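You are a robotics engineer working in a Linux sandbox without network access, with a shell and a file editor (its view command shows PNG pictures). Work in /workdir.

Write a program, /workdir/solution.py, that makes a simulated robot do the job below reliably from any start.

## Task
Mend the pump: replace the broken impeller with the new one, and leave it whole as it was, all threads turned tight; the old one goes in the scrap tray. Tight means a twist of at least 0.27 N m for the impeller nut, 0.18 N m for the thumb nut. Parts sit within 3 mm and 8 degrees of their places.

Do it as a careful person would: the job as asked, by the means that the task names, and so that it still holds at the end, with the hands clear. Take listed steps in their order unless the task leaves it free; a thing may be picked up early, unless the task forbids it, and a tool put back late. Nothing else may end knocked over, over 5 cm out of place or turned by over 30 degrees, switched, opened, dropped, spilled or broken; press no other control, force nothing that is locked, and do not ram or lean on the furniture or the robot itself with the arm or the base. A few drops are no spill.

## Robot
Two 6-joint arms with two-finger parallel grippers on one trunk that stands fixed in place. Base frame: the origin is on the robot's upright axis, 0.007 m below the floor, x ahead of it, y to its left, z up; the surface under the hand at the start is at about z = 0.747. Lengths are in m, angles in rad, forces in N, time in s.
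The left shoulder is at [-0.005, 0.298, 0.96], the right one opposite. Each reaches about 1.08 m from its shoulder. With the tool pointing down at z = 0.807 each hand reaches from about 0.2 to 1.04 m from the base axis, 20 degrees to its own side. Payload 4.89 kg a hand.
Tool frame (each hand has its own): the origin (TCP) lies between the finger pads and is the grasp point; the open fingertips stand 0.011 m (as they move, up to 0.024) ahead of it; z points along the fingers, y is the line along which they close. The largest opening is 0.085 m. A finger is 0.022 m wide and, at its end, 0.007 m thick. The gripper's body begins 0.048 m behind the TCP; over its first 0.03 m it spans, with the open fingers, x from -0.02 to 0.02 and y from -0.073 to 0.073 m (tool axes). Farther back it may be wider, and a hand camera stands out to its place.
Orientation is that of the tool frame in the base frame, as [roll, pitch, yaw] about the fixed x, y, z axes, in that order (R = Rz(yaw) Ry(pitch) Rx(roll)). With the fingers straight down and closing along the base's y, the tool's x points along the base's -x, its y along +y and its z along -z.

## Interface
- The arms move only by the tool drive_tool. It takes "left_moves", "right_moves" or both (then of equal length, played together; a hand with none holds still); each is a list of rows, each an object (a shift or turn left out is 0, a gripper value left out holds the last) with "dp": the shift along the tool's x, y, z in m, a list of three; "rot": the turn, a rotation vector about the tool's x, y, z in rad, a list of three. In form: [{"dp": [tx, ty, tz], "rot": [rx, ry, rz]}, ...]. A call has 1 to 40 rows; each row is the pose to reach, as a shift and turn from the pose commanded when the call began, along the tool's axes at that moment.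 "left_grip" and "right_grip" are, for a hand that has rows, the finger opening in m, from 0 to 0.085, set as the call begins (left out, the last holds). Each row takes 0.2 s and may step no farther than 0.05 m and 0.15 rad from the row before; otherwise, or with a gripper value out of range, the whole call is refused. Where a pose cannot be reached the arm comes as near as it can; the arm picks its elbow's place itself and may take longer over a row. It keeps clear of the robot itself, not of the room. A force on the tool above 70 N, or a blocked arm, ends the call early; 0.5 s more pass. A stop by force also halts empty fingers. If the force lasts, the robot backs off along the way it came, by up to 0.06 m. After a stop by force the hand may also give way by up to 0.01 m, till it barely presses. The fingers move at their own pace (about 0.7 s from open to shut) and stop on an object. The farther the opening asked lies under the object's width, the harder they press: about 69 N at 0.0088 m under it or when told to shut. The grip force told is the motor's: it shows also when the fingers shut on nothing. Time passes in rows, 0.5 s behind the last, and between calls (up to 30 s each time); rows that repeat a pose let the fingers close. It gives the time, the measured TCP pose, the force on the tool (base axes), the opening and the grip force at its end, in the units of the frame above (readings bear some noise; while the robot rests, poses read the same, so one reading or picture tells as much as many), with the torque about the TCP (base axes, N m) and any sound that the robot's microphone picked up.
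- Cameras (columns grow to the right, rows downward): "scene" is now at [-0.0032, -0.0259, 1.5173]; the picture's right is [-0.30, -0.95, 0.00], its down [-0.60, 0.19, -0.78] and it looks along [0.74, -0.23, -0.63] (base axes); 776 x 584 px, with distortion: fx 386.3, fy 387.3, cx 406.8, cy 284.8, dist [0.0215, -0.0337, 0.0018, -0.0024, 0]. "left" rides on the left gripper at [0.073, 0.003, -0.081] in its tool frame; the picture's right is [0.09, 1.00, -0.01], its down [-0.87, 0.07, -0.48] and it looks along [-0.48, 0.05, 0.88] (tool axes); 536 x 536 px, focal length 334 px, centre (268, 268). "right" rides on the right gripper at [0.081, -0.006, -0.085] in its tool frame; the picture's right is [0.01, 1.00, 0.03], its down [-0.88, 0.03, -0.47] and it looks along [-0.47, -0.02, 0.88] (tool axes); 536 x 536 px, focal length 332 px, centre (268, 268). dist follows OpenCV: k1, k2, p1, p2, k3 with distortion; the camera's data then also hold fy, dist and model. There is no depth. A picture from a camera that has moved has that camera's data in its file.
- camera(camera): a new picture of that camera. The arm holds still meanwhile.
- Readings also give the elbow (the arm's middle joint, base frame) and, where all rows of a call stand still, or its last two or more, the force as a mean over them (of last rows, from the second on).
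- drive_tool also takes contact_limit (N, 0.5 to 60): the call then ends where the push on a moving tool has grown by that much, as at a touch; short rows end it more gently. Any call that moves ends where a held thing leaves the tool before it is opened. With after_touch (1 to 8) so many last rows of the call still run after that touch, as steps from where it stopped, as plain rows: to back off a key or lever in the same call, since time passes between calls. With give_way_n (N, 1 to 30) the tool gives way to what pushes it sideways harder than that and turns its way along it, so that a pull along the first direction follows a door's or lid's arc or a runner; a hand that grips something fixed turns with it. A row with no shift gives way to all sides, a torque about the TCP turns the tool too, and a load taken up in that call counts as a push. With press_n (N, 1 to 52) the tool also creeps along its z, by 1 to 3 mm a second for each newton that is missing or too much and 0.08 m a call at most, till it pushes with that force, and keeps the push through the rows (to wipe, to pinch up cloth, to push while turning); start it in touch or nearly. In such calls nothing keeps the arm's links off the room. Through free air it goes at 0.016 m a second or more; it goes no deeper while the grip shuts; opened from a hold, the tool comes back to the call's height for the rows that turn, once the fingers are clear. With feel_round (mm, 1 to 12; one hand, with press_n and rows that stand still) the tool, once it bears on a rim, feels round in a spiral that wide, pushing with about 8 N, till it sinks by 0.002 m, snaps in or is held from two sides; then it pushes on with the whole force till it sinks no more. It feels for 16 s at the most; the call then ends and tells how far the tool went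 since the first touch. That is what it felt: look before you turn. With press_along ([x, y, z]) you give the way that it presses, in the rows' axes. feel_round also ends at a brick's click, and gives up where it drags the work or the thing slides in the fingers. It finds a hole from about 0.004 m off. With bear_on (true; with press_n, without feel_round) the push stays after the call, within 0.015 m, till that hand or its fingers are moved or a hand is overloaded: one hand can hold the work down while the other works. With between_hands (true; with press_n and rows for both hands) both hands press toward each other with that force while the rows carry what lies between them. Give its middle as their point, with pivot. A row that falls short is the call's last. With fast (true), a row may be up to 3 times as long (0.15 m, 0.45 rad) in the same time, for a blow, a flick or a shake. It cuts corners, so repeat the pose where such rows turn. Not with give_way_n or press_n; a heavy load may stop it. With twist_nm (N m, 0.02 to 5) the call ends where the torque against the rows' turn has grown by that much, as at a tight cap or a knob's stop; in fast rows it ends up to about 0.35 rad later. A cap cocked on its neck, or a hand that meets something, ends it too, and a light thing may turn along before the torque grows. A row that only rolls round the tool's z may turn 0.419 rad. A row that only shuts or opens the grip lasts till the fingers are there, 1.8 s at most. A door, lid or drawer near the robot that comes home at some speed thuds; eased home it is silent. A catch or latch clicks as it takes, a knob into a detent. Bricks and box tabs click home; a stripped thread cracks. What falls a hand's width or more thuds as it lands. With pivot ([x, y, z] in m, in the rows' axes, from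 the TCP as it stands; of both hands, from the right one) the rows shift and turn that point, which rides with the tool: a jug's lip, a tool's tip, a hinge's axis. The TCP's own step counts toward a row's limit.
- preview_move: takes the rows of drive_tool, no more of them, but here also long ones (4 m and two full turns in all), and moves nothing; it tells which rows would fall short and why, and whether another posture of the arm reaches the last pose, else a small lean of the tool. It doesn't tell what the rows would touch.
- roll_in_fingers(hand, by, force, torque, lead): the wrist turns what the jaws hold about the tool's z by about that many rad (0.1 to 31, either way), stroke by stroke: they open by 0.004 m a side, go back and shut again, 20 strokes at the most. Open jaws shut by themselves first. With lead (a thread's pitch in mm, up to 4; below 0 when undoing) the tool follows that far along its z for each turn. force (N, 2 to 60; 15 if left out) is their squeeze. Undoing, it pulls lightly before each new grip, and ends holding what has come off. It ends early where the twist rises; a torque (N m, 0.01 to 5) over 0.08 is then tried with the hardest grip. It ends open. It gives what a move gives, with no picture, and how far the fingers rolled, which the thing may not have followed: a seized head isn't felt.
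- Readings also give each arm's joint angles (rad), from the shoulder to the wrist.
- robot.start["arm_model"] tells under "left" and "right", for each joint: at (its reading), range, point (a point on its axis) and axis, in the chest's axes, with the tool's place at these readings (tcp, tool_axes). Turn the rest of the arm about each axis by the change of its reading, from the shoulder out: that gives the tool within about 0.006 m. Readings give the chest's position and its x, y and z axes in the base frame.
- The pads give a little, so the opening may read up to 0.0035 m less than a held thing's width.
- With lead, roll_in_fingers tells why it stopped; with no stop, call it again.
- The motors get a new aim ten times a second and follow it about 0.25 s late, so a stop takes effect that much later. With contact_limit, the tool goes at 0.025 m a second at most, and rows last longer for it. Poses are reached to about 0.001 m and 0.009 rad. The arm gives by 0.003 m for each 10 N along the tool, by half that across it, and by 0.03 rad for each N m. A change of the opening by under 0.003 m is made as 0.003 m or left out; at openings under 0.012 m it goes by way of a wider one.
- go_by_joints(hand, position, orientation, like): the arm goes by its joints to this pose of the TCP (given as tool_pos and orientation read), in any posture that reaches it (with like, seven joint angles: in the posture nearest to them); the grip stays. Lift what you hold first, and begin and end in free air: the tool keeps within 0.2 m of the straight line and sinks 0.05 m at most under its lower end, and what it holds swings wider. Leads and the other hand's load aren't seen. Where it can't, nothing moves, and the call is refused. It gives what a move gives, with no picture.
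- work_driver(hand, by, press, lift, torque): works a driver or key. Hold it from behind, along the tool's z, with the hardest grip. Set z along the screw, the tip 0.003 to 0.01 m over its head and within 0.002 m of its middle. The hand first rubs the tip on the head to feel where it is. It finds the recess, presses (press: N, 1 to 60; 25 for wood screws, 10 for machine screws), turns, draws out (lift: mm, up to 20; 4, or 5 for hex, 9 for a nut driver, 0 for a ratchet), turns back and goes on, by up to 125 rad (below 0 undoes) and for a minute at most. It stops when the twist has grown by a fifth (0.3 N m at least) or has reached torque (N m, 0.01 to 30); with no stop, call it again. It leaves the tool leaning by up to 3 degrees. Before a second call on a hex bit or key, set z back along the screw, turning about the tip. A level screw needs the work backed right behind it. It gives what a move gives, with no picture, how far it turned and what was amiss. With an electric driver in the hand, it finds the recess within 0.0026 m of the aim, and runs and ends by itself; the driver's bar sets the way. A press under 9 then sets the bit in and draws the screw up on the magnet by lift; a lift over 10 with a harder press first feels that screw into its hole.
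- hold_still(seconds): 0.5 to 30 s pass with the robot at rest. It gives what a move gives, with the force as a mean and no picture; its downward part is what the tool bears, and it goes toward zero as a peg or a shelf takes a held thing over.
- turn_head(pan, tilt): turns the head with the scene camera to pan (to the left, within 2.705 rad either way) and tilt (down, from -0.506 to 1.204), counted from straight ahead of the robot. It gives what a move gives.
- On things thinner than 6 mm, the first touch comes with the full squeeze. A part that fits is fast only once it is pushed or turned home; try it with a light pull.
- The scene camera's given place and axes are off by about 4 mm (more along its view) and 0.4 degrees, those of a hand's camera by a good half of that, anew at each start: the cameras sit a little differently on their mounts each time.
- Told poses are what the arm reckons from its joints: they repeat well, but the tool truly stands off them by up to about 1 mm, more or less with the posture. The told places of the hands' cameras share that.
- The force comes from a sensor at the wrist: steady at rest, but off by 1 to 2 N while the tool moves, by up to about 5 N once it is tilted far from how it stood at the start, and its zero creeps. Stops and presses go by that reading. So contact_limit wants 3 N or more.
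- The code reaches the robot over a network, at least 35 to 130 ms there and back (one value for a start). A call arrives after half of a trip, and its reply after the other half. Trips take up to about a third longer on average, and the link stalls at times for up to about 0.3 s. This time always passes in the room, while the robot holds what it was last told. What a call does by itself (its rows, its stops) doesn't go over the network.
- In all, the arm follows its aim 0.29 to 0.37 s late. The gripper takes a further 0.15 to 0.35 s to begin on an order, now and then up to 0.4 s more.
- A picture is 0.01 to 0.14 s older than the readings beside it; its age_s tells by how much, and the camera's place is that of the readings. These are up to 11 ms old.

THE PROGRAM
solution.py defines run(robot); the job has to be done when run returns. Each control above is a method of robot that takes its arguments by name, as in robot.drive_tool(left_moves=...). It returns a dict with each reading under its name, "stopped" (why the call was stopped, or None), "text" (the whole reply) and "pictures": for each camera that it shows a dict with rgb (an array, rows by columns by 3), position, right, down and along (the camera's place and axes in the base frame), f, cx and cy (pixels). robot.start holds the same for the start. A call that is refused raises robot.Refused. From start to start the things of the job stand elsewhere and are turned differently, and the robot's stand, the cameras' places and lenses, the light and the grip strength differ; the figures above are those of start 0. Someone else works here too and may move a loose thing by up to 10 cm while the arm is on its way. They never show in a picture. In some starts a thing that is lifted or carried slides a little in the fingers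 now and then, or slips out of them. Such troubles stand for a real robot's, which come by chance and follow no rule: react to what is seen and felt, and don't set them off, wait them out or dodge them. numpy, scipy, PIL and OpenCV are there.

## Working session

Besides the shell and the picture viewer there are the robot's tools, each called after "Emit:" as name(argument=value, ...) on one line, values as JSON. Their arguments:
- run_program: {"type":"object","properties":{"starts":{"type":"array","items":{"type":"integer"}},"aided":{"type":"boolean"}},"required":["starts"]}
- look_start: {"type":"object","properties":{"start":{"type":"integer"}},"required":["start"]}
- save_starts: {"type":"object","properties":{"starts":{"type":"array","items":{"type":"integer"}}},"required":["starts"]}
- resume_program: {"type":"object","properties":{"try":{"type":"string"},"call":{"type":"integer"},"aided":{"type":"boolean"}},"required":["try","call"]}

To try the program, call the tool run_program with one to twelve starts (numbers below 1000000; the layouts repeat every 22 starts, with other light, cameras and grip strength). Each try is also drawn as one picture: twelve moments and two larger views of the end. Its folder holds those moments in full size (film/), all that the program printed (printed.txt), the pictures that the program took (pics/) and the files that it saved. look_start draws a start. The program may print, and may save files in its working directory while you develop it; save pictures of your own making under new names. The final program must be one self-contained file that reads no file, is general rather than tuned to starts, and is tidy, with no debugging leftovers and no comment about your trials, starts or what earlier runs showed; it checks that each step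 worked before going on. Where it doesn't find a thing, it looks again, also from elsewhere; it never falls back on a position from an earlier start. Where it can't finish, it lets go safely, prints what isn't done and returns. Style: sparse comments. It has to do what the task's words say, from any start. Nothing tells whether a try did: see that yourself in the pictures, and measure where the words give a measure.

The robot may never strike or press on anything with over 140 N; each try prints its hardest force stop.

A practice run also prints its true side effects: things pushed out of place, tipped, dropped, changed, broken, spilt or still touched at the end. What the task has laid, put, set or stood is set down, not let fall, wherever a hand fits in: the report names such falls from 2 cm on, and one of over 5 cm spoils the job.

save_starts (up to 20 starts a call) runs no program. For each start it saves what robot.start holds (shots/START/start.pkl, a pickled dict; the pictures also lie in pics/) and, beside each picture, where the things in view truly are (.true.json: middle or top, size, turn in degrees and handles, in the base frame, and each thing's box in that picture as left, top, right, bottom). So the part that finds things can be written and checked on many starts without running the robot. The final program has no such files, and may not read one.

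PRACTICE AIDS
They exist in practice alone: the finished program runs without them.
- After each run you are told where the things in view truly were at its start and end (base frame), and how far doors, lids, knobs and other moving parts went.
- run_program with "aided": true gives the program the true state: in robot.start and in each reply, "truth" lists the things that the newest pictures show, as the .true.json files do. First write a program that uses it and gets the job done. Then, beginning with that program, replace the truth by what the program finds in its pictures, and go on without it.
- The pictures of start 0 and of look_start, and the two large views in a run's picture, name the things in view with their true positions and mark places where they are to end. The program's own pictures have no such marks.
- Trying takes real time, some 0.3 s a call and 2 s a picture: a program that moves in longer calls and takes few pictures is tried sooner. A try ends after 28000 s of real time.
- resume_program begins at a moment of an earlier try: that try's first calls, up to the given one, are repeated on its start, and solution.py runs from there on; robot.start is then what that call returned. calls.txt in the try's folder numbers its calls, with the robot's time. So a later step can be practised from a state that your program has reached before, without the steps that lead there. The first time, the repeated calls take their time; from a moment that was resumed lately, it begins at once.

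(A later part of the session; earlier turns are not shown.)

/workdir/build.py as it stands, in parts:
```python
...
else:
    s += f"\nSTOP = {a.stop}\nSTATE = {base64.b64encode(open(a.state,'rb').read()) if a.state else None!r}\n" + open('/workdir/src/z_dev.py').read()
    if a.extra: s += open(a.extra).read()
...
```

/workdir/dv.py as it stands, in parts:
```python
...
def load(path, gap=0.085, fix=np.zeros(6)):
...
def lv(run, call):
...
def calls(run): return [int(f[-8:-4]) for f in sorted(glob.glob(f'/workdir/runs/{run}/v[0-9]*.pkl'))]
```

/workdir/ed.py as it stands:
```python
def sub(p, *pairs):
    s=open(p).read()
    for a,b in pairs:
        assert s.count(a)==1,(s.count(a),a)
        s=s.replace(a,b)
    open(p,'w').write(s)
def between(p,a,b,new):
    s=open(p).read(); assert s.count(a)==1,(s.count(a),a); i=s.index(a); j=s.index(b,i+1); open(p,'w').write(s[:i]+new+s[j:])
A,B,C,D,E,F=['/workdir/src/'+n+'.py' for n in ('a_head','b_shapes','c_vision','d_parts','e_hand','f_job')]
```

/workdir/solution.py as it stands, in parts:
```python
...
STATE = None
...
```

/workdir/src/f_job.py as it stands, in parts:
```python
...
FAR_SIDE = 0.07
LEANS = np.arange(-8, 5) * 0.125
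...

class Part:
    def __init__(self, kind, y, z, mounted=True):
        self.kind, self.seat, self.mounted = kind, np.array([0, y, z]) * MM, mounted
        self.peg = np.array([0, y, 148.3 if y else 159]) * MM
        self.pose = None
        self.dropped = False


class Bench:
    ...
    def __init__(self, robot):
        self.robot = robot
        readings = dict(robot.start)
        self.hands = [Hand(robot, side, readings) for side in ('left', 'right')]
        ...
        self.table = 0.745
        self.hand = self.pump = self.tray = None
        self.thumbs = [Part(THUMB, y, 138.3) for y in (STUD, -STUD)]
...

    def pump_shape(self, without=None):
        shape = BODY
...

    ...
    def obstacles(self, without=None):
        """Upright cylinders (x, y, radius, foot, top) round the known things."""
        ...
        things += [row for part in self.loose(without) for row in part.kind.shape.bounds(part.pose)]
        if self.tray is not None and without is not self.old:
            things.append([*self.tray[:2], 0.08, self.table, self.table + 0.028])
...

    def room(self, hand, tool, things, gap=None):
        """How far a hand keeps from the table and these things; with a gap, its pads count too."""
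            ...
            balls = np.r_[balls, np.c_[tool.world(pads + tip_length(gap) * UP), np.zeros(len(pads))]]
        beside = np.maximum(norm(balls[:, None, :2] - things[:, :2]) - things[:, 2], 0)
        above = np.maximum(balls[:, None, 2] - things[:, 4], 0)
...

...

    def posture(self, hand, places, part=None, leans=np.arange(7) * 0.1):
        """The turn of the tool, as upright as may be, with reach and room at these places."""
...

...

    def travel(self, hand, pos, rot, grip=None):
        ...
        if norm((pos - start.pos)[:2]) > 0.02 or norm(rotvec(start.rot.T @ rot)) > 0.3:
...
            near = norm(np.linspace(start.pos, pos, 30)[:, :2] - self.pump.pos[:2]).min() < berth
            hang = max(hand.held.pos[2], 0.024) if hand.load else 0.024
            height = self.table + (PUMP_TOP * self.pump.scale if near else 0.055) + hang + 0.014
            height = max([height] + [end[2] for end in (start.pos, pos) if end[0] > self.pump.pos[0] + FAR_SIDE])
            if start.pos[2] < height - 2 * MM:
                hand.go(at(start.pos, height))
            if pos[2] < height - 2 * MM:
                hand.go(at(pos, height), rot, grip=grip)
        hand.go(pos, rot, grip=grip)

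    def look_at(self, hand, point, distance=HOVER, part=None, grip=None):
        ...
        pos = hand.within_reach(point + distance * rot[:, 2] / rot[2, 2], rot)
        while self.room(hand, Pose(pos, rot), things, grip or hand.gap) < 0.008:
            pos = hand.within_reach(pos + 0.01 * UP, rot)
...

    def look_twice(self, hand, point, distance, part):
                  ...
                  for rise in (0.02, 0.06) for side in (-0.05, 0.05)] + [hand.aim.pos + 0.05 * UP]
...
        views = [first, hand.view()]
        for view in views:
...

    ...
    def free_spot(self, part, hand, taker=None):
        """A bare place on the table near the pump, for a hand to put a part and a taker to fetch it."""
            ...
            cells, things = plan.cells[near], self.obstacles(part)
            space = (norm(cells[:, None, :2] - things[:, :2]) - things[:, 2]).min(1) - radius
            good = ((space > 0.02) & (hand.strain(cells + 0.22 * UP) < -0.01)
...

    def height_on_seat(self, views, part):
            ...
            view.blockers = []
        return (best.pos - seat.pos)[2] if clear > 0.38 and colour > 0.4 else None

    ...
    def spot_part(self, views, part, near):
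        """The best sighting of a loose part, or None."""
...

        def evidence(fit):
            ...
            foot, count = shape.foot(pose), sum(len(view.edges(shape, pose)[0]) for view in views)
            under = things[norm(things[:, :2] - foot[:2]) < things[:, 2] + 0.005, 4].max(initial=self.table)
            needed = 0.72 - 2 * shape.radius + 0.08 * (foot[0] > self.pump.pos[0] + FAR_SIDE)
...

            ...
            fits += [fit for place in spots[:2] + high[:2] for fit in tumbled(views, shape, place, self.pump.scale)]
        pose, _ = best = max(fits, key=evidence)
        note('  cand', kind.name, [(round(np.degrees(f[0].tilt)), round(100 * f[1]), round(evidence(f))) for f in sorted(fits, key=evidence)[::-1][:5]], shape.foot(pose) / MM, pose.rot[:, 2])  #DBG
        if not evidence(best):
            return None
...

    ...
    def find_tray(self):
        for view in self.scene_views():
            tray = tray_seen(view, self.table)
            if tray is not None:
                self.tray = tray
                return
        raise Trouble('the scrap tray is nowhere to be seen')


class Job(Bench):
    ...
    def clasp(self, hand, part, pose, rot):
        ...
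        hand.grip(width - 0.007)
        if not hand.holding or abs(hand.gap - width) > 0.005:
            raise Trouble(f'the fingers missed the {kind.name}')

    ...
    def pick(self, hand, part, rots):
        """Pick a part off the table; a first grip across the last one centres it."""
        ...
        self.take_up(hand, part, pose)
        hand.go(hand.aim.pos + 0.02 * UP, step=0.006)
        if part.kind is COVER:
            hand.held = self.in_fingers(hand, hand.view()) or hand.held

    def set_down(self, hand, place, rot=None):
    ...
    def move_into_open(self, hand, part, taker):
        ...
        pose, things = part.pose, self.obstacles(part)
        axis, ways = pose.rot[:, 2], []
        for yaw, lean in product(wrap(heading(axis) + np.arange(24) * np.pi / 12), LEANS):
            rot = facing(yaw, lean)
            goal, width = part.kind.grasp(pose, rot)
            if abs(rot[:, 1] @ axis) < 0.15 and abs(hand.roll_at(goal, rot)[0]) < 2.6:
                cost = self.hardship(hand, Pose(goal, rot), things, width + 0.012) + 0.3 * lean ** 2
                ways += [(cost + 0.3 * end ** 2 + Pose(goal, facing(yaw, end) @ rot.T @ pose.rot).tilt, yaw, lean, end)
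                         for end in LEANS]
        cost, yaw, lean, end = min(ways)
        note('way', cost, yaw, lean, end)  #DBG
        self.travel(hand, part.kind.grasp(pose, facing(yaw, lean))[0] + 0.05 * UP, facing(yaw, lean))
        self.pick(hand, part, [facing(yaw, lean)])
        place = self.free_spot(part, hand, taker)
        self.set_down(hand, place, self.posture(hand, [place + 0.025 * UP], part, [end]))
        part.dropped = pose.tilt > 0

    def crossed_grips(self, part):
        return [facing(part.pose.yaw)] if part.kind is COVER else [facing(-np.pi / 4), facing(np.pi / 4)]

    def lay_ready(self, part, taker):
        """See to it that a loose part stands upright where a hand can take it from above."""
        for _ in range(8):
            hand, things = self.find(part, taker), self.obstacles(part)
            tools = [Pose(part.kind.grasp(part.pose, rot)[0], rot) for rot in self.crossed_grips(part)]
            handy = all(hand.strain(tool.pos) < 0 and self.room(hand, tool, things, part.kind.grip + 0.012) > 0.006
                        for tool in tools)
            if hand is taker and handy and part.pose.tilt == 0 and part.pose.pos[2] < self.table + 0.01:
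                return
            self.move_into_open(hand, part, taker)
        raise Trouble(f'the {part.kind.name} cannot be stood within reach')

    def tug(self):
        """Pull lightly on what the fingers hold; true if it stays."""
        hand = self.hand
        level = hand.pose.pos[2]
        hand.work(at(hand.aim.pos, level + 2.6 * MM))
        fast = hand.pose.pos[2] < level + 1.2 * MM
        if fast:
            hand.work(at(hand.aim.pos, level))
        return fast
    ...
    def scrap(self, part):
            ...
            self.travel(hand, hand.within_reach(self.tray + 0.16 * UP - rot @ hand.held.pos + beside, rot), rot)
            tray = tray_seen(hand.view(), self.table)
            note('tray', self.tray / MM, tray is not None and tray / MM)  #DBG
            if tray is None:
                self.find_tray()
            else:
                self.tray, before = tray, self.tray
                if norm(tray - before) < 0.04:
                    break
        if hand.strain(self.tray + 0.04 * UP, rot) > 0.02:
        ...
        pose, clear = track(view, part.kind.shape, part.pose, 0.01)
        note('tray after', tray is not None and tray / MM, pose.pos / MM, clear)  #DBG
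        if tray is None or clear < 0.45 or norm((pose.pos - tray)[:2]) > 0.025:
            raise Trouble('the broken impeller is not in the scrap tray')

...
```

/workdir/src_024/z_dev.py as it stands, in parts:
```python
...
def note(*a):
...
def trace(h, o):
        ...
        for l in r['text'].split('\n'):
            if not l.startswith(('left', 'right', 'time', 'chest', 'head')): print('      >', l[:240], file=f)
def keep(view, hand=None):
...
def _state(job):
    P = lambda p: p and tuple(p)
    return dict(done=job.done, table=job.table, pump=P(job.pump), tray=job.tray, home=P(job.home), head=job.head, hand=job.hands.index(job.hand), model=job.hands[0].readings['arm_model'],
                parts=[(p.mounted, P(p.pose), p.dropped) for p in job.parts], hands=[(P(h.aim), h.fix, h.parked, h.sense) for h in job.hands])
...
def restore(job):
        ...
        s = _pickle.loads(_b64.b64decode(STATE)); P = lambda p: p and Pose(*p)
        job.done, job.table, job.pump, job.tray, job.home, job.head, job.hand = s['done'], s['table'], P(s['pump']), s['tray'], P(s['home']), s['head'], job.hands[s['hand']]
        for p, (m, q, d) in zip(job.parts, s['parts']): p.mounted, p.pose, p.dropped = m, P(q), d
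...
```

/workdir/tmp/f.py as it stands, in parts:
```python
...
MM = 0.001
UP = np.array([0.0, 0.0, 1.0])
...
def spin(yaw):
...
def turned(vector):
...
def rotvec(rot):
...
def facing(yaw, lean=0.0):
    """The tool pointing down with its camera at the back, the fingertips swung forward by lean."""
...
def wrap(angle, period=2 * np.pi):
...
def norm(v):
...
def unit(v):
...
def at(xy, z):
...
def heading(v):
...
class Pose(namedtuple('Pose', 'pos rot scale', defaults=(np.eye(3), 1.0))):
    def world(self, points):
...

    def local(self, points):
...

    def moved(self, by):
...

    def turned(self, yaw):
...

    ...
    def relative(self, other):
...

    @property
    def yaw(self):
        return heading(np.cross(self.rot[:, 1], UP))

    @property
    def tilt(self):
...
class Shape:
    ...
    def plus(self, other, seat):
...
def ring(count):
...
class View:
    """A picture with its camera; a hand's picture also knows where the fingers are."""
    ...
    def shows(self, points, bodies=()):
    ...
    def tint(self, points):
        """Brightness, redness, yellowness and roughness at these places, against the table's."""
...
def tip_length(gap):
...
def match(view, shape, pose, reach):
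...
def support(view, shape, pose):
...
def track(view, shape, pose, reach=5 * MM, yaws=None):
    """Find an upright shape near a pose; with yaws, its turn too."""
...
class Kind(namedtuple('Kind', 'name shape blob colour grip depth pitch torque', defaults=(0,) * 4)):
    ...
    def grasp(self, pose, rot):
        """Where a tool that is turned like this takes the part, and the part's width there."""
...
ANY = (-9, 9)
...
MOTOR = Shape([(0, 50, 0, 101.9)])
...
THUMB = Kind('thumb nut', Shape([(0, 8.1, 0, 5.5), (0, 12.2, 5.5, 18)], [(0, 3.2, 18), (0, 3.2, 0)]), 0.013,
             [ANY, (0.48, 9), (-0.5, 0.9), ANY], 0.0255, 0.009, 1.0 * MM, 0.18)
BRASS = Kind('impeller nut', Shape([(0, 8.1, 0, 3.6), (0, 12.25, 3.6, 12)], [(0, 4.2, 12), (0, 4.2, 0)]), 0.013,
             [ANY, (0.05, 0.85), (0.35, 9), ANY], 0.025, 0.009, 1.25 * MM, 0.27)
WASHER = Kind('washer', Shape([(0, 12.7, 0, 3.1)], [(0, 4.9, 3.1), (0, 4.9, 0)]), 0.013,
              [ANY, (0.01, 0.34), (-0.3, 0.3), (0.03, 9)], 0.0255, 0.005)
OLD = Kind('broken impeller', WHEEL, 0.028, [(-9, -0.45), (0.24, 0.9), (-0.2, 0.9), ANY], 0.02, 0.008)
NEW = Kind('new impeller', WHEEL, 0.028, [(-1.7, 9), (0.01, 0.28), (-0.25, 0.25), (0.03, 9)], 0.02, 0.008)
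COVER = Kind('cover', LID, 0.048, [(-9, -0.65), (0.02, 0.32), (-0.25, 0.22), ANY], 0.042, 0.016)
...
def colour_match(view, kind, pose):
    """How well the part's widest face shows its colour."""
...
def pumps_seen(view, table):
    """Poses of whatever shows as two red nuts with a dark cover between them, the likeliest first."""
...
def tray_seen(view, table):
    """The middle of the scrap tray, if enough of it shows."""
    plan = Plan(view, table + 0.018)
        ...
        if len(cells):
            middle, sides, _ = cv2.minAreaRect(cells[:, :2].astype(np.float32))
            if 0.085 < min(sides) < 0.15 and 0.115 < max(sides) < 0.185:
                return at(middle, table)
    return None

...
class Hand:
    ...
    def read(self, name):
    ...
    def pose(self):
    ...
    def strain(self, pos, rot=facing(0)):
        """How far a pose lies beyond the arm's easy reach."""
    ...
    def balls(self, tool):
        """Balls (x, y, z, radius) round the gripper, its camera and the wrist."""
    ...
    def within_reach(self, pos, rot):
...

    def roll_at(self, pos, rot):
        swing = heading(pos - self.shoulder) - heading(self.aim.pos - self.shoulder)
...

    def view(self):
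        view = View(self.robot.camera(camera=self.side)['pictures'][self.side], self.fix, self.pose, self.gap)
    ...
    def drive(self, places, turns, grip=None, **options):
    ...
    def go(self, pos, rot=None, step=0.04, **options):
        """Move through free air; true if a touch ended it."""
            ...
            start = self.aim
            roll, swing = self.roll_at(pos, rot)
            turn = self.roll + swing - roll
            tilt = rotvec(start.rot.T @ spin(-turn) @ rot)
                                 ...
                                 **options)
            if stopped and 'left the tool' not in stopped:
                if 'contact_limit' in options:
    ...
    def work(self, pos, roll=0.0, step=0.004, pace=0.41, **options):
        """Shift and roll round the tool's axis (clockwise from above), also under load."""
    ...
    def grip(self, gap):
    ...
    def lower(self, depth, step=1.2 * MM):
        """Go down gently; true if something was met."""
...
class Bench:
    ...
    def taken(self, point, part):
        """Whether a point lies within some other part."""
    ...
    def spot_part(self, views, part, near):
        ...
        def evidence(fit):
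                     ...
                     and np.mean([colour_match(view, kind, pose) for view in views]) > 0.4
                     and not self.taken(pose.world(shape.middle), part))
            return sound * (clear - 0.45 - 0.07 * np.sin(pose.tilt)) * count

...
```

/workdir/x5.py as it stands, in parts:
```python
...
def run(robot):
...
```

View /workdir/tmp/a.png

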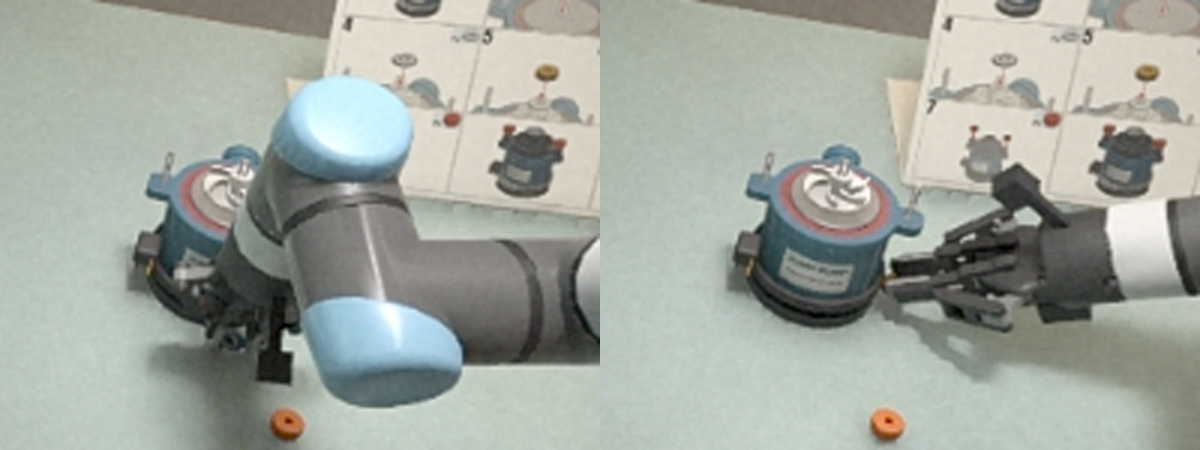

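```bash
cd /workdir && nproc && cat > t15.py <<'E'
from dv import *
from multiprocessing import Pool
K={'thumb nut':THUMB,'impeller nut':BRASS,'impeller washer':WASHER,'broken impeller':OLD,'new impeller':NEW,'intake cover':COVER}
def one(run):
    cv2.setNumThreads(1)
    r=run[5:]; out=[]
    if not os.path.exists(run+'/state3.pkl'): return out
    st=pickle.load(open(run+'/state3.pkl','rb')); sc=st['pump'][2]
    for c in calls(r)[8::2][:70]:
        v=lv(r,c)
        if not v.tool: continue
        for t in v.truth or []:
            k=K.get(t['name'])
            if k and t['tilt']%180<3:
                p=Pose(at(t['centre'],t['foot_top_z'][1]-k.shape.top*sc),spin(np.radians(t['yaw']+90)),sc)
                p,q=track(v,k.shape,p,0.003)
                if q>(0.6 if k is COVER else 0.8):
                    _,radius,foot,top=k.shape.widest; P=p.world(0.72*radius*ring(24)+top*UP); P=P[v.shows(P)]
                    if len(P)>16: out.append((r,c,k.name,np.median(v.tint(P),0),colour_match(v,k,p)))
    return out
if __name__=='__main__':
    R=sum(Pool(4).map(one,sorted(glob.glob('runs/02[0246]*'))),[]); pickle.dump(R,open('tmp/col.pkl','wb'))
    for k in K.values():
        a=np.array([x[3] for x in R if x[2]==k.name]); m=np.array([x[4] for x in R if x[2]==k.name])
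        print(k.name,len(a),k.colour,'miss',(m<0.4).mean().round(3)); print(np.percentile(a,[0,1,5,50,95,99,100],axis=0).T.round(2)[:3])
E
timeout 570 python3 t15.py
```

```text
2
thumb nut 821 [(-9, 9), (0.48, 9), (-0.5, 0.9), (-9, 9)] miss 0.043
[[-2.71 -2.39 -1.87 -0.62 -0.3  -0.17  0.03]
 [ 0.17  0.53  0.66  0.9   1.12  1.24  1.41]
 [-0.12 -0.1  -0.05  0.25  0.89  1.03  1.19]]
impeller nut 275 [(-9, 9), (0.05, 0.85), (0.35, 9), (-9, 9)] miss 0.029
[[-2.64 -2.34 -2.16 -1.01  0.14  0.32  0.37]
 [ 0.01  0.03  0.17  0.33  0.5   0.55  0.59]
 [-0.09  0.26  0.52  1.04  1.53  1.66  1.92]]
washer 231 [(-9, 9), (0.01, 0.34), (-0.3, 0.3), (0.03, 9)] miss 0.091
[[-1.93 -1.67 -1.52 -0.52  0.46  0.57  0.63]
 [-0.13 -0.1  -0.01  0.12  0.19  0.26  0.34]
 [-0.2  -0.14 -0.08  0.02  0.15  0.59  0.99]]
broken impeller 165 [(-9, -0.45), (0.24, 0.9), (-0.2, 0.9), (-9, 9)] miss 0.0
[[-1.99 -1.87 -1.71 -0.84 -0.59 -0.53 -0.52]
 [ 0.3   0.31  0.33  0.4   0.48  0.55  0.59]
 [ 0.06  0.07  0.15  0.22  0.44  0.59  0.66]]
new impeller 191 [(-1.7, 9), (0.01, 0.28), (-0.25, 0.25), (0.03, 9)] miss 0.0
[[-1.23 -1.2  -1.05 -0.29  0.14  0.32  0.34]
 [ 0.08  0.1   0.11  0.15  0.21  0.23  0.24]
 [-0.03 -0.02 -0.01  0.05  0.11  0.14  0.16]]
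cover 258 [(-9, -0.65), (0.02, 0.32), (-0.25, 0.22), (-9, 9)] miss 0.031
[[-2.34 -2.14 -1.84 -1.15 -0.76 -0.62 -0.56]
 [-0.03 -0.03  0.09  0.12  0.17  0.19  0.21]
 [-0.1  -0.09 -0.08 -0.04  0.02  0.03  0.08]]
```

```bash
cd /workdir && grep -h '^# seat ' runs/02[0246]*/log.txt | awk '{for(i=1;i<=NF;i++) if($i=="q") q=$(i+1); if (q>0.3 && q<0.69) print}' | cut -c8-60 | sort | awk '{printf "%s; ", $0}' | cut -c1-2500; python3 - <<'E'
from ed import *
sub(D,("(0.48, 9), (-0.5, 0.9), ANY]","(0.48, 9), (-0.5, 1.25), ANY]"),
("(0.05, 0.85), (0.35, 9)","(-0.08, 0.75), (0.28, 9)"),
("(0.01, 0.34), (-0.3, 0.3), (0.03, 9)","(-0.2, 0.4), (-0.3, 0.35), (0.03, 9)"),
("[(-9, -0.65), (0.02, 0.32)","[(-9, -0.55), (-0.06, 0.32)"),
('"""The middle of the scrap tray,','"""The corners of the scrap tray,'),
('''            middle, sides, _ = cv2.minAreaRect(cells[:, :2].astype(np.float32))
            if 0.085 < min(sides) < 0.15 and 0.115 < max(sides) < 0.185:
                return at(middle, table)
''','''            box = cv2.minAreaRect(cells[:, :2].astype(np.float32))
            if 0.085 < min(box[1]) < 0.15 and 0.115 < max(box[1]) < 0.185:
                return np.array([at(corner, table) for corner in cv2.boxPoints(box)])
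'''))
between(E,"            roll, swing = self.roll_at(pos, rot)\n","            if stopped and 'left",'''            lean = rotvec_between(start.rot[:, 2], rot[:, 2]) @ start.rot
            roll = self.roll_at(pos, rot) - self.roll - self.swing(pos)
            roll += wrap(rotvec(turned(-lean) @ start.rot.T @ rot)[2] - roll)
            count = int(max(norm(pos - start.pos) / step, (abs(roll) + norm(lean)) / 0.14)) + 1
            shares = np.arange(1, min(count, 40 if abs(roll) < 2.5 else 20) + 1) / count
            stopped = self.drive([start.pos + t * (pos - start.pos) for t in shares],
                                 [rotvec(turned(t * lean) @ spin(t * roll)) for t in shares], **options)
''')
between(E,"    def roll_at(","    def view(",'''    def swing(self, pos):
        return heading(pos - self.shoulder) - heading(self.aim.pos - self.shoulder)

    def roll_at(self, pos, rot):
        return wrap(self.roll + self.swing(pos) - Pose(pos, rot).yaw + self.aim.yaw)

    def awkwardness(self, tool):
        """A cost for stretching, and for pointing back at the shoulder or outward under the forearm."""
        back = unit(at(self.shoulder - tool.pos, 0))
        pointing = np.array([back, np.sign(self.shoulder[1]) * np.cross(back, UP)]) @ tool.rot[:, 2]
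        return (20 * max(self.strain(tool.pos, tool.rot), 0) + 5 * norm(np.maximum(pointing, 0)) ** 4
                + 0.04 * abs(tool.yaw) + 20 * max(abs(tool.yaw - heading(-back)) - 2.5, 0))

''')
import re
s=open(F).read(); s,n=re.subn(r'(roll_at\((?:[^()]|\([^()]*\))*\))\[0\]',r'\1',s); print(n); open(F,'w').write(s)
between(F,"        if self.tray is not None and without","    def room(",'''        for side in zip(self.rim, np.roll(self.rim, 1, 0)):
            things += [[x, y, 0.006, z, z + 0.024] for x, y, z in np.linspace(*side, 18)]
        return np.array(things)

''')
between(F,"        beside = np.maximum(norm(balls","    def posture(",'''        beside, above = beyond(balls, things), balls[:, None, 2] - things[:, 4]
        apart = np.hypot(np.maximum(beside, 0), np.maximum(above, 0)) + np.minimum(np.maximum(beside, above), 0)
        return min((apart.min(1) - balls[:, 3]).min(), height)

    def hardship(self, hand, tool, things, gap=None):
        """A cost for want of reach or room, and for leaning over the unknown far side of the table."""
        over = tool.world([0, 0, -0.3])[0] - max(tool.pos[0], self.pump.pos[0] + FAR_SIDE)
        return (hand.awkwardness(tool) + 15 * max(over, 0)
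                + (40 if gap is None else 300) * max(0.008 - self.room(hand, tool, things, gap), 0))

''')
sub(F,
("class Part:\n",'''def beyond(places, cylinders):
    """How far each place lies beside each upright cylinder (x, y, radius, ...)."""
    return norm(places[..., None, :2] - cylinders[:, :2]) - cylinders[:, 2]


class Part:
'''),
("self.hand = self.pump = self.tray = None","self.hand = self.pump = self.rim = None"),
("    def pump_shape(self",'''    @property
    def tray(self):
        return at(self.rim.mean(0), self.table)

    def pump_shape(self'''),
("            berth = 0.185 + 0.3 * max(norm(rot[:2, 2]), norm(start.rot[:2, 2]))\n","            lean = max(norm(rot[:2, 2]), norm(start.rot[:2, 2]))\n"),
(".min() < berth\n",".min() < 0.185 + 0.3 * lean\n"),
("+ hang + 0.014\n","+ hang + 0.014 + 0.04 * lean\n"),
("                hand.go(at(start.pos, height))","                hand.go(hand.within_reach(at(start.pos, height), start.rot))"),
("hand.go(at(pos, height), rot, grip=grip)","hand.go(hand.within_reach(at(pos, height), rot), rot, grip=grip)"),
("grip or hand.gap) < 0.008:","grip or hand.gap) < 0.016:"),
("        hand.go(max(places, key=lambda place: min(self.room(hand, Pose(place, rot), things, hand.gap), 0.008)))\n",
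'''        hand.go(max(places, key=lambda place: min(0.015, *(self.room(hand, Pose(on_way, rot), things, hand.gap)
                                                           for on_way in np.linspace(hand.aim.pos, place, 5)))))
'''),
("            space = (norm(cells[:, None, :2] - things[:, :2]) - things[:, 2]).min(1) - radius","            space = beyond(cells, things).min(1) - radius"),
("things[norm(things[:, :2] - foot[:2]) < things[:, 2] + 0.005, 4]","things[beyond(foot, things) < 0.005, 4]"),
('''            tray = tray_seen(view, self.table)
            if tray is not None:
                self.tray = tray
''','''            rim = tray_seen(view, self.table)
            if rim is not None:
                self.rim = rim
'''),
('''            tray = tray_seen(hand.view(), self.table)
            note('tray', self.tray / MM, tray is not None and tray / MM)  #DBG
            if tray is None:
                self.find_tray()
            else:
                self.tray, before = tray, self.tray
                if norm(tray - before) < 0.04:
''','''            rim = tray_seen(hand.view(), self.table)
            note('tray', self.tray / MM, rim is not None and rim.mean(0) / MM)  #DBG
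            if rim is None:
                self.find_tray()
            else:
                self.rim, before = rim, self.tray
                if norm(self.tray - before) < 0.04:
'''),
('''        tray = tray_seen(view, self.table)
        pose, clear''','''        rim = tray_seen(view, self.table)
        pose, clear'''),
("tray is not None and tray / MM, pose.pos","rim is not None and rim.mean(0) / MM, pose.pos"),
("if tray is None or clear < 0.45 or norm((pose.pos - tray)[:2]) > 0.025:","if rim is None or clear < 0.45 or norm((pose.pos - rim.mean(0))[:2]) > 0.025:"),
("        hand.go(hand.aim.pos + 0.02 * UP, step=0.006)\n","        hand.go(hand.aim.pos + at(-0.05 * rot[:, 2], 0.02), step=0.006)\n"),
)
between(F,"        axis, ways = pose.rot","    def crossed_grips(",'''        axis, ways = pose.rot[:, 2], []
        thin = part.kind is WASHER and pose.tilt == 0
        for yaw, lean in product(wrap(heading(axis) + np.arange(24) * np.pi / 12), [0] if thin else LEANS):
            rot = facing(yaw, lean)
            goal, width = part.kind.grasp(pose, rot)
            cost = self.hardship(hand, Pose(goal, rot), things, width + 0.012) + 0.3 * lean ** 2
            if abs(rot[:, 1] @ axis) < 0.15:
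                ways += [(cost + 0.3 * end ** 2 + Pose(goal, facing(yaw, end) @ rot.T @ pose.rot).tilt, yaw, lean, end)
                         for end in LEANS]
            else:
                ways.append((cost + pose.tilt + 0.5, yaw, lean, lean))
        cost, yaw, lean, end = min(ways)
        note('way', cost, yaw, lean, end)  #DBG
        if thin and cost > 0.3 and pose.pos[2] < self.table + 0.01:
            return self.drag_clear(hand, part)
        rot = facing(yaw, lean)
        self.travel(hand, part.kind.grasp(pose, rot)[0] + at(-0.05 * rot[:, 2], 0.05), rot, part.kind.grip + 0.012)
        self.pick(hand, part, [rot])
        place = self.free_spot(part, hand, taker)
        self.set_down(hand, place, self.posture(hand, [place + 0.025 * UP], part, [end]))
        part.dropped = pose.tilt > 0

    def drag_clear(self, hand, part):
        """Slide a flat part away from what it lies against, with the fingertips on it."""
        things, ways = self.obstacles(part), []
        for way in ring(24):
            rot = facing(heading(-way), 0.4)
            tool = Pose(part.pose.pos + 0.008 * way - rot @ [0.011, 0, tip_length(0)], rot)
            space = min(beyond(part.pose.pos + 0.05 * way, things).min(), 0.06)
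            ways.append((self.hardship(hand, tool, things, 0) - 30 * space, way, tool))
        _, way, tool = min(ways, key=lambda option: option[0])
        self.travel(hand, tool.pos - 0.04 * tool.rot[:, 2], tool.rot, 0.004)
        hand.go(tool.pos + 0.008 * UP, tool.rot, step=0.004, contact_limit=5)
        hand.lower(0.012)
        hand.work(hand.aim.pos + 0.05 * way, step=0.003, press_n=4)
        hand.go(hand.aim.pos + 0.03 * UP, step=0.01)
        part.pose = part.pose.moved([*0.05 * way, 0, 0, 0])

''')
sub(F,("        if not hand.holding or abs(hand.gap - width) > 0.005:\n",'''        if abs(rot[:, 1] @ pose.rot[:, 2]) > 0.15:
            hand.grip(0)
            width = hand.gap
        if not hand.holding or abs(hand.gap - width) > 0.005:
'''))
sub('/workdir/src/z_dev.py',("tray=job.tray","rim=job.rim"),("job.pump, job.tray, job.home","job.pump, job.rim, job.home"),("s['tray']","(s['rim'] if 'rim' in s else s['tray'] + np.array([[.055,.07,0],[-.055,.07,0],[-.055,-.07,0],[.055,-.07,0]]))"),
("if not l.startswith(('left', 'right', 'time', 'chest', 'head'))","if not l.startswith(('left_', 'right_', 'time', 'chest', 'head', 'stops so far'))"))
E
python3 build.py --final --out tmp/f.py && python3 chk.py tmp/f.py | grep -v 'unused local'; grep -n "roll_at" src/f_job.py
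```

```text
cover rise -0.500 q 0.682 col 0.998 0.964; cover rise -1.50 q 0.680 col 0.995; cover rise 1.000 q 0.658 col 0.940; cover rise 1.50 q 0.679 col 0.919; impeller nut rise -1.000 q 0.511 col 0.008 -0.247; impeller nut rise -1.50 q 0.388 col 0.000 -0.121; impeller nut rise -1.50 q 0.405 col 0.000 -0.015; impeller nut rise -1.50 q 0.551 col 0.000 -0.109; impeller nut rise -1.50 q 0.575 col 0.000 -0.014; impeller nut rise -2.00 q 0.382 col 0.000 -0.132; impeller nut rise -2.00 q 0.409 col 0.000 -0.035; impeller nut rise -2.00 q 0.411 col 0.000 -0.147; impeller nut rise -2.00 q 0.518 col 0.000 0.448; impeller nut rise -2.00 q 0.532 col 0.000 0.324; impeller nut rise -2.00 q 0.565 col 0.000 -0.077; impeller nut rise -2.00 q 0.655 col 0.008 -0.061; impeller nut rise 0.000 q 0.558 col 0.000; impeller nut rise 0.000 q 0.583 col 0.000; impeller nut rise 0.000 q 0.618 col 0.000; impeller nut rise 0.500 q 0.535 col 0.012; thumb nut rise -1.000 q 0.652 col 1.000; thumb nut rise 0.500 q 0.643 col 1.000; thumb nut rise 1.50 q 0.528 col 1.000; thumb nut rise 2.50 q 0.316 col 0.061; washer rise -1.000 q 0.684 col 0.989 0.574; washer rise -1.50 q 0.434 col 1.000; washer rise -1.50 q 0.454 col 1.000; washer rise -1.50 q 0.477 col 1.000; washer rise -1.50 q 0.514 col 1.000; washer rise -1.50 q 0.640 col 1.000; washer rise 2.00 q 0.476 col 1.000; washer rise 2.00 q 0.536 col 1.000; washer rise 3.00 q 0.492 col 1.000; washer rise 3.00 q 0.554 col 1.000; washer rise 3.00 q 0.576 col 0.052; washer rise 3.50 q 0.489 col 1.000; washer rise 3.50 q 0.563 col 1.000; 
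4
1487 lines
undefined rotvec_between go
unused globals {'run', 'side'}
unused methods/attrs set()
unknown self attrs {'depth', 'pitch', '_replace', 'name', 'colour', 'scale', 'blob', 'shape'}
184:            self.travel(hand, pos, facing(hand.roll_at(pos, facing(0)) - np.clip(rolls[0], -0.5, 0.5)), grip)
461:                hand.roll_to(hand.roll_at(hand.aim.pos, rot))
611:            return self.hand.roll_at(self.pump.pos, facing(self.pump.yaw))
```

```bash
cd /workdir && python3 - <<'E'
from ed import *
sub(E,('''            lean = rotvec_between(start.rot[:, 2], rot[:, 2]) @ start.rot
''','''            change = start.relative(Pose(pos, rot))
            lean = change.tilt * unit(np.cross(UP, change.rot[:, 2]))
'''),("turned(-lean) @ start.rot.T @ rot)","turned(-lean) @ change.rot)"))
sub(F,("if clear > 0.38 and colour > 0.4 else None","if clear * colour > 0.42 else None"),
("        pose, _ = best = max(fits, key=evidence)\n","        pose, _ = best = max(fits, key=evidence)\n        _LAST['fits'] = [(f, evidence(f)) for f in fits]  #DBG\n"))
E
python3 build.py --out tmp/d.py; cat > t16.py <<'E'
import dv, pickle, glob, re, sys
exec(open('/workdir/tmp/d.py').read())
from multiprocessing import Pool
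note=lambda *a:None
dv.View,dv.Pose=View,Pose
class R:
    start=pickle.load(open('/workdir/shots/1/start.pkl','rb'))
def cases(pats):
    for d in sum((sorted(glob.glob('runs/'+p)) for p in pats),[]):
        S=sorted((pickle.load(open(f,'rb'))['call'],f) for f in glob.glob(d+'/state*.pkl')+glob.glob(d+'/drop*.pkl')); vs=[]; n=0
        for l in open(d+'/log.txt'):
            if l.startswith('# view'): vs.append(int(l.split()[2]))
            m=re.match(r'#   cand (.*?) \[',l)
            if m and not ('start39' in d and 400<vs[-1]<702): yield d[5:],vs[-2:],m[1],[f for c,f in S if c<vs[-1]][-1]
def setup(case):
    global STATE
    r,cs,name,f=case; STATE=_b64.b64encode(open(f,'rb').read()); j=restore(Job(R))
    part=max([p for p in j.parts if p.kind.name==name and not p.mounted] or [p for p in j.parts if p.kind.name==name],key=lambda p:p.dropped); part.mounted=False
    if name=='thumb nut':
        for p in j.thumbs: p.pose=None
    views=[dv.lv(r,c) for c in cs]
    for v in views: v.blockers=[(j.pump_shape(part).plus(MOTOR,np.zeros(3)),j.pump)]
    return j,part,views
def one(case):
    cv2.setNumThreads(1); j,part,views=setup(case); part.dropped=True; sh=part.kind.shape; t=views[0].tool
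    j.spot_part(views,part,t.pos+t.rot[:,2]*(j.table-t.pos[2])/t.rot[2,2])
    T=[t for v in views for t in v.truth or [] if case[2] in t['name']]; out=[]
    for (p,q),e in _LAST['fits']:
        if e:
            m=p.world(sh.middle); true=any(norm(m-t['centre'])<0.009 for t in T)
            op=min(abs(unit(m-v.pos)@p.rot[:,2]) for v in views)
            iso=np.mean([v.tint(m+(sh.radius+0.012)*ring(16)@v.rot.T)[:,3]<0.02 for v in views])
            out.append(dict(true=true,e=e,q=q,op=op,iso=iso,sup=np.mean([support(v,sh,p) for v in views]),tilt=np.degrees(p.tilt),tt=[t['tilt'] for t in T if norm(m-t['centre'])<0.009][:1],z=sh.foot(p)[2]-j.table,d=norm(m-views[0].pos),far=m[0]-j.pump.pos[0]))
    return case,len(T),sorted(out,key=lambda o:-o['e'])
if __name__=='__main__':
    Z=Pool(2).map(one,list(cases(sys.argv[1:])),4); pickle.dump(Z,open('tmp/z.pkl','wb')); print(len(Z))
E
time python3 t16.py '026_*' 025_start29 025_start36
```

```text
1571 lines
Still running in the background as job /tmp/bash_jobs.1000/d40b59ad67b9 (pid 7846).
```

```bash
cd /workdir && cat > t17.py <<'E'
import pickle,numpy as np
Z=pickle.load(open('tmp/z.pkl','rb'))
for name in ('washer','thumb nut','impeller nut','new impeller','broken impeller'):
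    for true in (True,False):
        L=[next(o for o in O if o['true']==true) for c,n,O in Z if c[2]==name and any(o['true']==true for o in O)]
        if L: print(name,true,len(L),' '.join(f"{k}:{np.percentile([o[k] for o in L],[0,10,50,90,100]).round(2 if k!='e' else 0).tolist()}".replace(' ','') for k in ('e','q','op','iso','sup')))
print('weak true')
for c,n,O in Z:
    o=next((o for o in O if o['true']),None)
    if o and (o['sup']<0.4 or o['e']<75 or abs(o['tilt']-o['tt'][0])>14 and c[2]!='washer'): print(c[0][-2:],c[1][1],c[2][:6],O[0]['true'],' '.join(f'{k}={o[k]:.2f}' for k in ('e','q','op','iso','sup','tilt','d')),o['tt'])
print('false best')
for c,n,O in Z:
    o=next((o for o in O if c[2]!='washer' or o['op']>0.45),None)
    if o and not o['true'] and o['e']>50: print(c[0][-2:],c[1][1],c[2][:6],n,' '.join(f'{k}={o[k]:.2f}' for k in ('e','q','op','iso','sup','tilt','d','far')))
E
python3 t17.py | sed 's/=0\./=./g' | head -75
```

```text
washer True 29 e:[21.0,63.0,94.0,106.0,106.0] q:[0.7,0.84,0.94,1.0,1.0] op:[0.21,0.56,0.86,0.93,0.97] iso:[0.38,0.54,0.81,0.94,1.0] sup:[0.36,0.46,0.61,0.83,0.84]
washer False 54 e:[24.0,35.0,56.0,90.0,99.0] q:[0.69,0.71,0.83,0.96,0.98] op:[0.0,0.01,0.02,0.7,0.98] iso:[0.22,0.31,0.44,0.68,0.81] sup:[0.29,0.37,0.57,0.7,0.8]
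thumb nut True 54 e:[57.0,90.0,104.0,119.0,150.0] q:[0.72,0.84,0.93,0.98,1.0] op:[0.13,0.45,0.87,0.94,0.96] iso:[0.34,0.51,0.78,1.0,1.0] sup:[0.41,0.55,0.63,0.69,0.7]
thumb nut False 6 e:[34.0,35.0,42.0,52.0,52.0] q:[0.7,0.7,0.73,0.76,0.78] op:[0.01,0.02,0.61,0.96,1.0] iso:[0.03,0.03,0.52,0.77,0.97] sup:[0.21,0.22,0.49,0.57,0.6]
impeller nut True 44 e:[68.0,85.0,104.0,121.0,148.0] q:[0.79,0.87,0.97,1.0,1.0] op:[0.02,0.09,0.86,1.0,1.0] iso:[0.0,0.39,0.7,0.97,1.0] sup:[0.4,0.47,0.65,0.76,0.84]
impeller nut False 11 e:[40.0,47.0,68.0,76.0,77.0] q:[0.73,0.75,0.8,0.82,0.88] op:[0.0,0.0,0.02,0.05,0.06] iso:[0.06,0.41,0.53,0.62,0.78] sup:[0.28,0.42,0.48,0.59,0.61]
new impeller True 25 e:[125.0,146.0,201.0,218.0,234.0] q:[0.73,0.77,0.89,0.92,0.95] op:[0.81,0.87,0.89,0.97,0.97] iso:[0.66,0.71,0.94,1.0,1.0] sup:[0.39,0.46,0.51,0.55,0.6]
broken impeller True 2 e:[205.0,208.0,221.0,233.0,236.0] q:[0.9,0.9,0.93,0.96,0.96] op:[0.87,0.88,0.88,0.89,0.89] iso:[0.75,0.75,0.77,0.78,0.78] sup:[0.58,0.58,0.61,0.64,0.65]
weak true
38 409 thumb  True e=57.88 q=.72 op=.21 iso=.78 sup=.41 tilt=90.60 d=.18 [90]
38 784 impell True e=72.85 q=.80 op=.43 iso=.75 sup=.47 tilt=88.48 d=.35 [90]
38 813 impell True e=101.10 q=1.00 op=1.00 iso=.97 sup=.79 tilt=17.20 d=.31 [0]
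39 370 thumb  True e=72.21 q=.83 op=.55 iso=.75 sup=.64 tilt=2.15 d=.41 [0]
39 391 thumb  True e=56.67 q=.83 op=.55 iso=.69 sup=.60 tilt=2.14 d=.42 [0]
39 758 impell True e=101.99 q=1.00 op=1.00 iso=.97 sup=.78 tilt=15.60 d=.31 [0]
40 735 washer False e=30.94 q=.70 op=.51 iso=.38 sup=.36 tilt=92.41 d=.28 [90]
40 780 washer True e=63.58 q=.85 op=.58 iso=.62 sup=.54 tilt=88.67 d=.23 [90]
40 842 washer False e=21.36 q=.71 op=.21 iso=.47 sup=.36 tilt=83.46 d=.41 [90]
40 869 washer False e=67.84 q=.90 op=.45 iso=.69 sup=.52 tilt=141.05 d=.44 [90]
40 987 impell True e=101.72 q=1.00 op=1.00 iso=.91 sup=.80 tilt=16.76 d=.31 [0]
41 312 new im True e=132.03 q=.74 op=.87 iso=.84 sup=.39 tilt=.00 d=.17 [0]
41 434 impell True e=68.47 q=.80 op=.02 iso=.91 sup=.40 tilt=90.49 d=.30 [90]
41 461 impell True e=101.38 q=1.00 op=1.00 iso=.94 sup=.75 tilt=15.95 d=.31 [0]
41 480 washer True e=58.25 q=.88 op=.75 iso=.66 sup=.55 tilt=.00 d=.19 [0]
41 486 washer True e=71.67 q=.82 op=.86 iso=.62 sup=.38 tilt=.00 d=.16 [0]
false best
40 885 washer 2 e=63.87 q=.86 op=.85 iso=.31 sup=.42 tilt=130.27 d=.43 far=-0.05
40 946 impell 2 e=77.16 q=.78 op=.03 iso=.59 sup=.44 tilt=126.36 d=.36 far=-0.00
41 559 washer 0 e=90.11 q=.94 op=.95 iso=.47 sup=.48 tilt=19.92 d=.41 far=.01
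41 564 washer 0 e=90.13 q=.92 op=.87 iso=.47 sup=.68 tilt=.00 d=.17 far=.00
41 603 washer 0 e=96.86 q=.95 op=.86 iso=.41 sup=.70 tilt=1.14 d=.16 far=.00
41 648 impell 2 e=70.81 q=.79 op=.04 iso=.44 sup=.61 tilt=100.50 d=.42 far=.03
41 657 impell 2 e=66.46 q=.75 op=.03 iso=.59 sup=.42 tilt=96.20 d=.39 far=-0.05
41 678 impell 2 e=68.23 q=.82 op=.01 iso=.59 sup=.45 tilt=101.04 d=.40 far=.04
41 691 impell 2 e=62.54 q=.76 op=.06 iso=.62 sup=.50 tilt=87.87 d=.35 far=-0.05
41 707 impell 2 e=72.36 q=.80 op=.05 iso=.53 sup=.59 tilt=100.55 d=.41 far=-0.05
41 725 impell 2 e=60.55 q=.82 op=.00 iso=.50 sup=.48 tilt=106.86 d=.40 far=-0.04
41 747 impell 2 e=71.33 q=.80 op=.02 iso=.41 sup=.57 tilt=56.95 d=.53 far=.04
29 379 thumb  4 e=51.85 q=.70 op=.68 iso=.03 sup=.21 tilt=15.90 d=.31 far=-0.49
```

```bash
cd /workdir && python3 - <<'E'
from ed import *
sub(F,("                     and not self.taken(pose.world(shape.middle), part))\n",
"""                     and (kind is not WASHER or all(abs(unit(pose.local(view.pos))[2]) > 0.4 for view in views))
                     and not self.taken(pose.world(shape.middle), part))
"""))
E
python3 build.py --final --out tmp/f.py && python3 chk.py tmp/f.py | grep -v 'unused local'; cat > t18.py <<'E'
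import pickle,glob,json
exec(open('/workdir/tmp/f.py').read())
out=[]
for d in sorted(glob.glob('shots/*'),key=lambda d:int(d[6:])):
    S=pickle.load(open(d+'/start.pkl','rb')); T={}
    for f in glob.glob(f'{d}/pics/*scene*.true.json'):
        j=json.load(open(f)); j=j['things'] if isinstance(j,dict) and 'things' in j else j
        for t in j: T[t['name']]=t
    v=View(S['pictures']['scene']); P=pumps_seen(v,0.745)
    out.append(f"{d[6:]}:"+('-' if not P else '%.0f'%(1000*norm((P[0].pos-T['intake cover']['centre'])[:2])) if 'intake cover' in T else '?'))
print(*out)
E
python3 t18.py; python3 build.py
```

```text
1489 lines
unused globals {'side', 'run'}
unused methods/attrs set()
unknown self attrs {'_replace', 'pitch', 'name', 'scale', 'blob', 'depth', 'colour', 'shape'}
0:5 1:11 2:4 3:11 4:6 5:8 6:6 7:18 8:10 9:11 10:4 11:9 12:4 13:20 14:11 15:18 16:2 17:6 18:9 19:17 20:6 21:5 22:12 23:4 24:15 35:21 42:5 43:11 44:15 45:2 100:16 101:9 102:5 103:13 104:6 105:7 106:10 107:9 108:6 109:12 110:16 111:4
1572 lines
```

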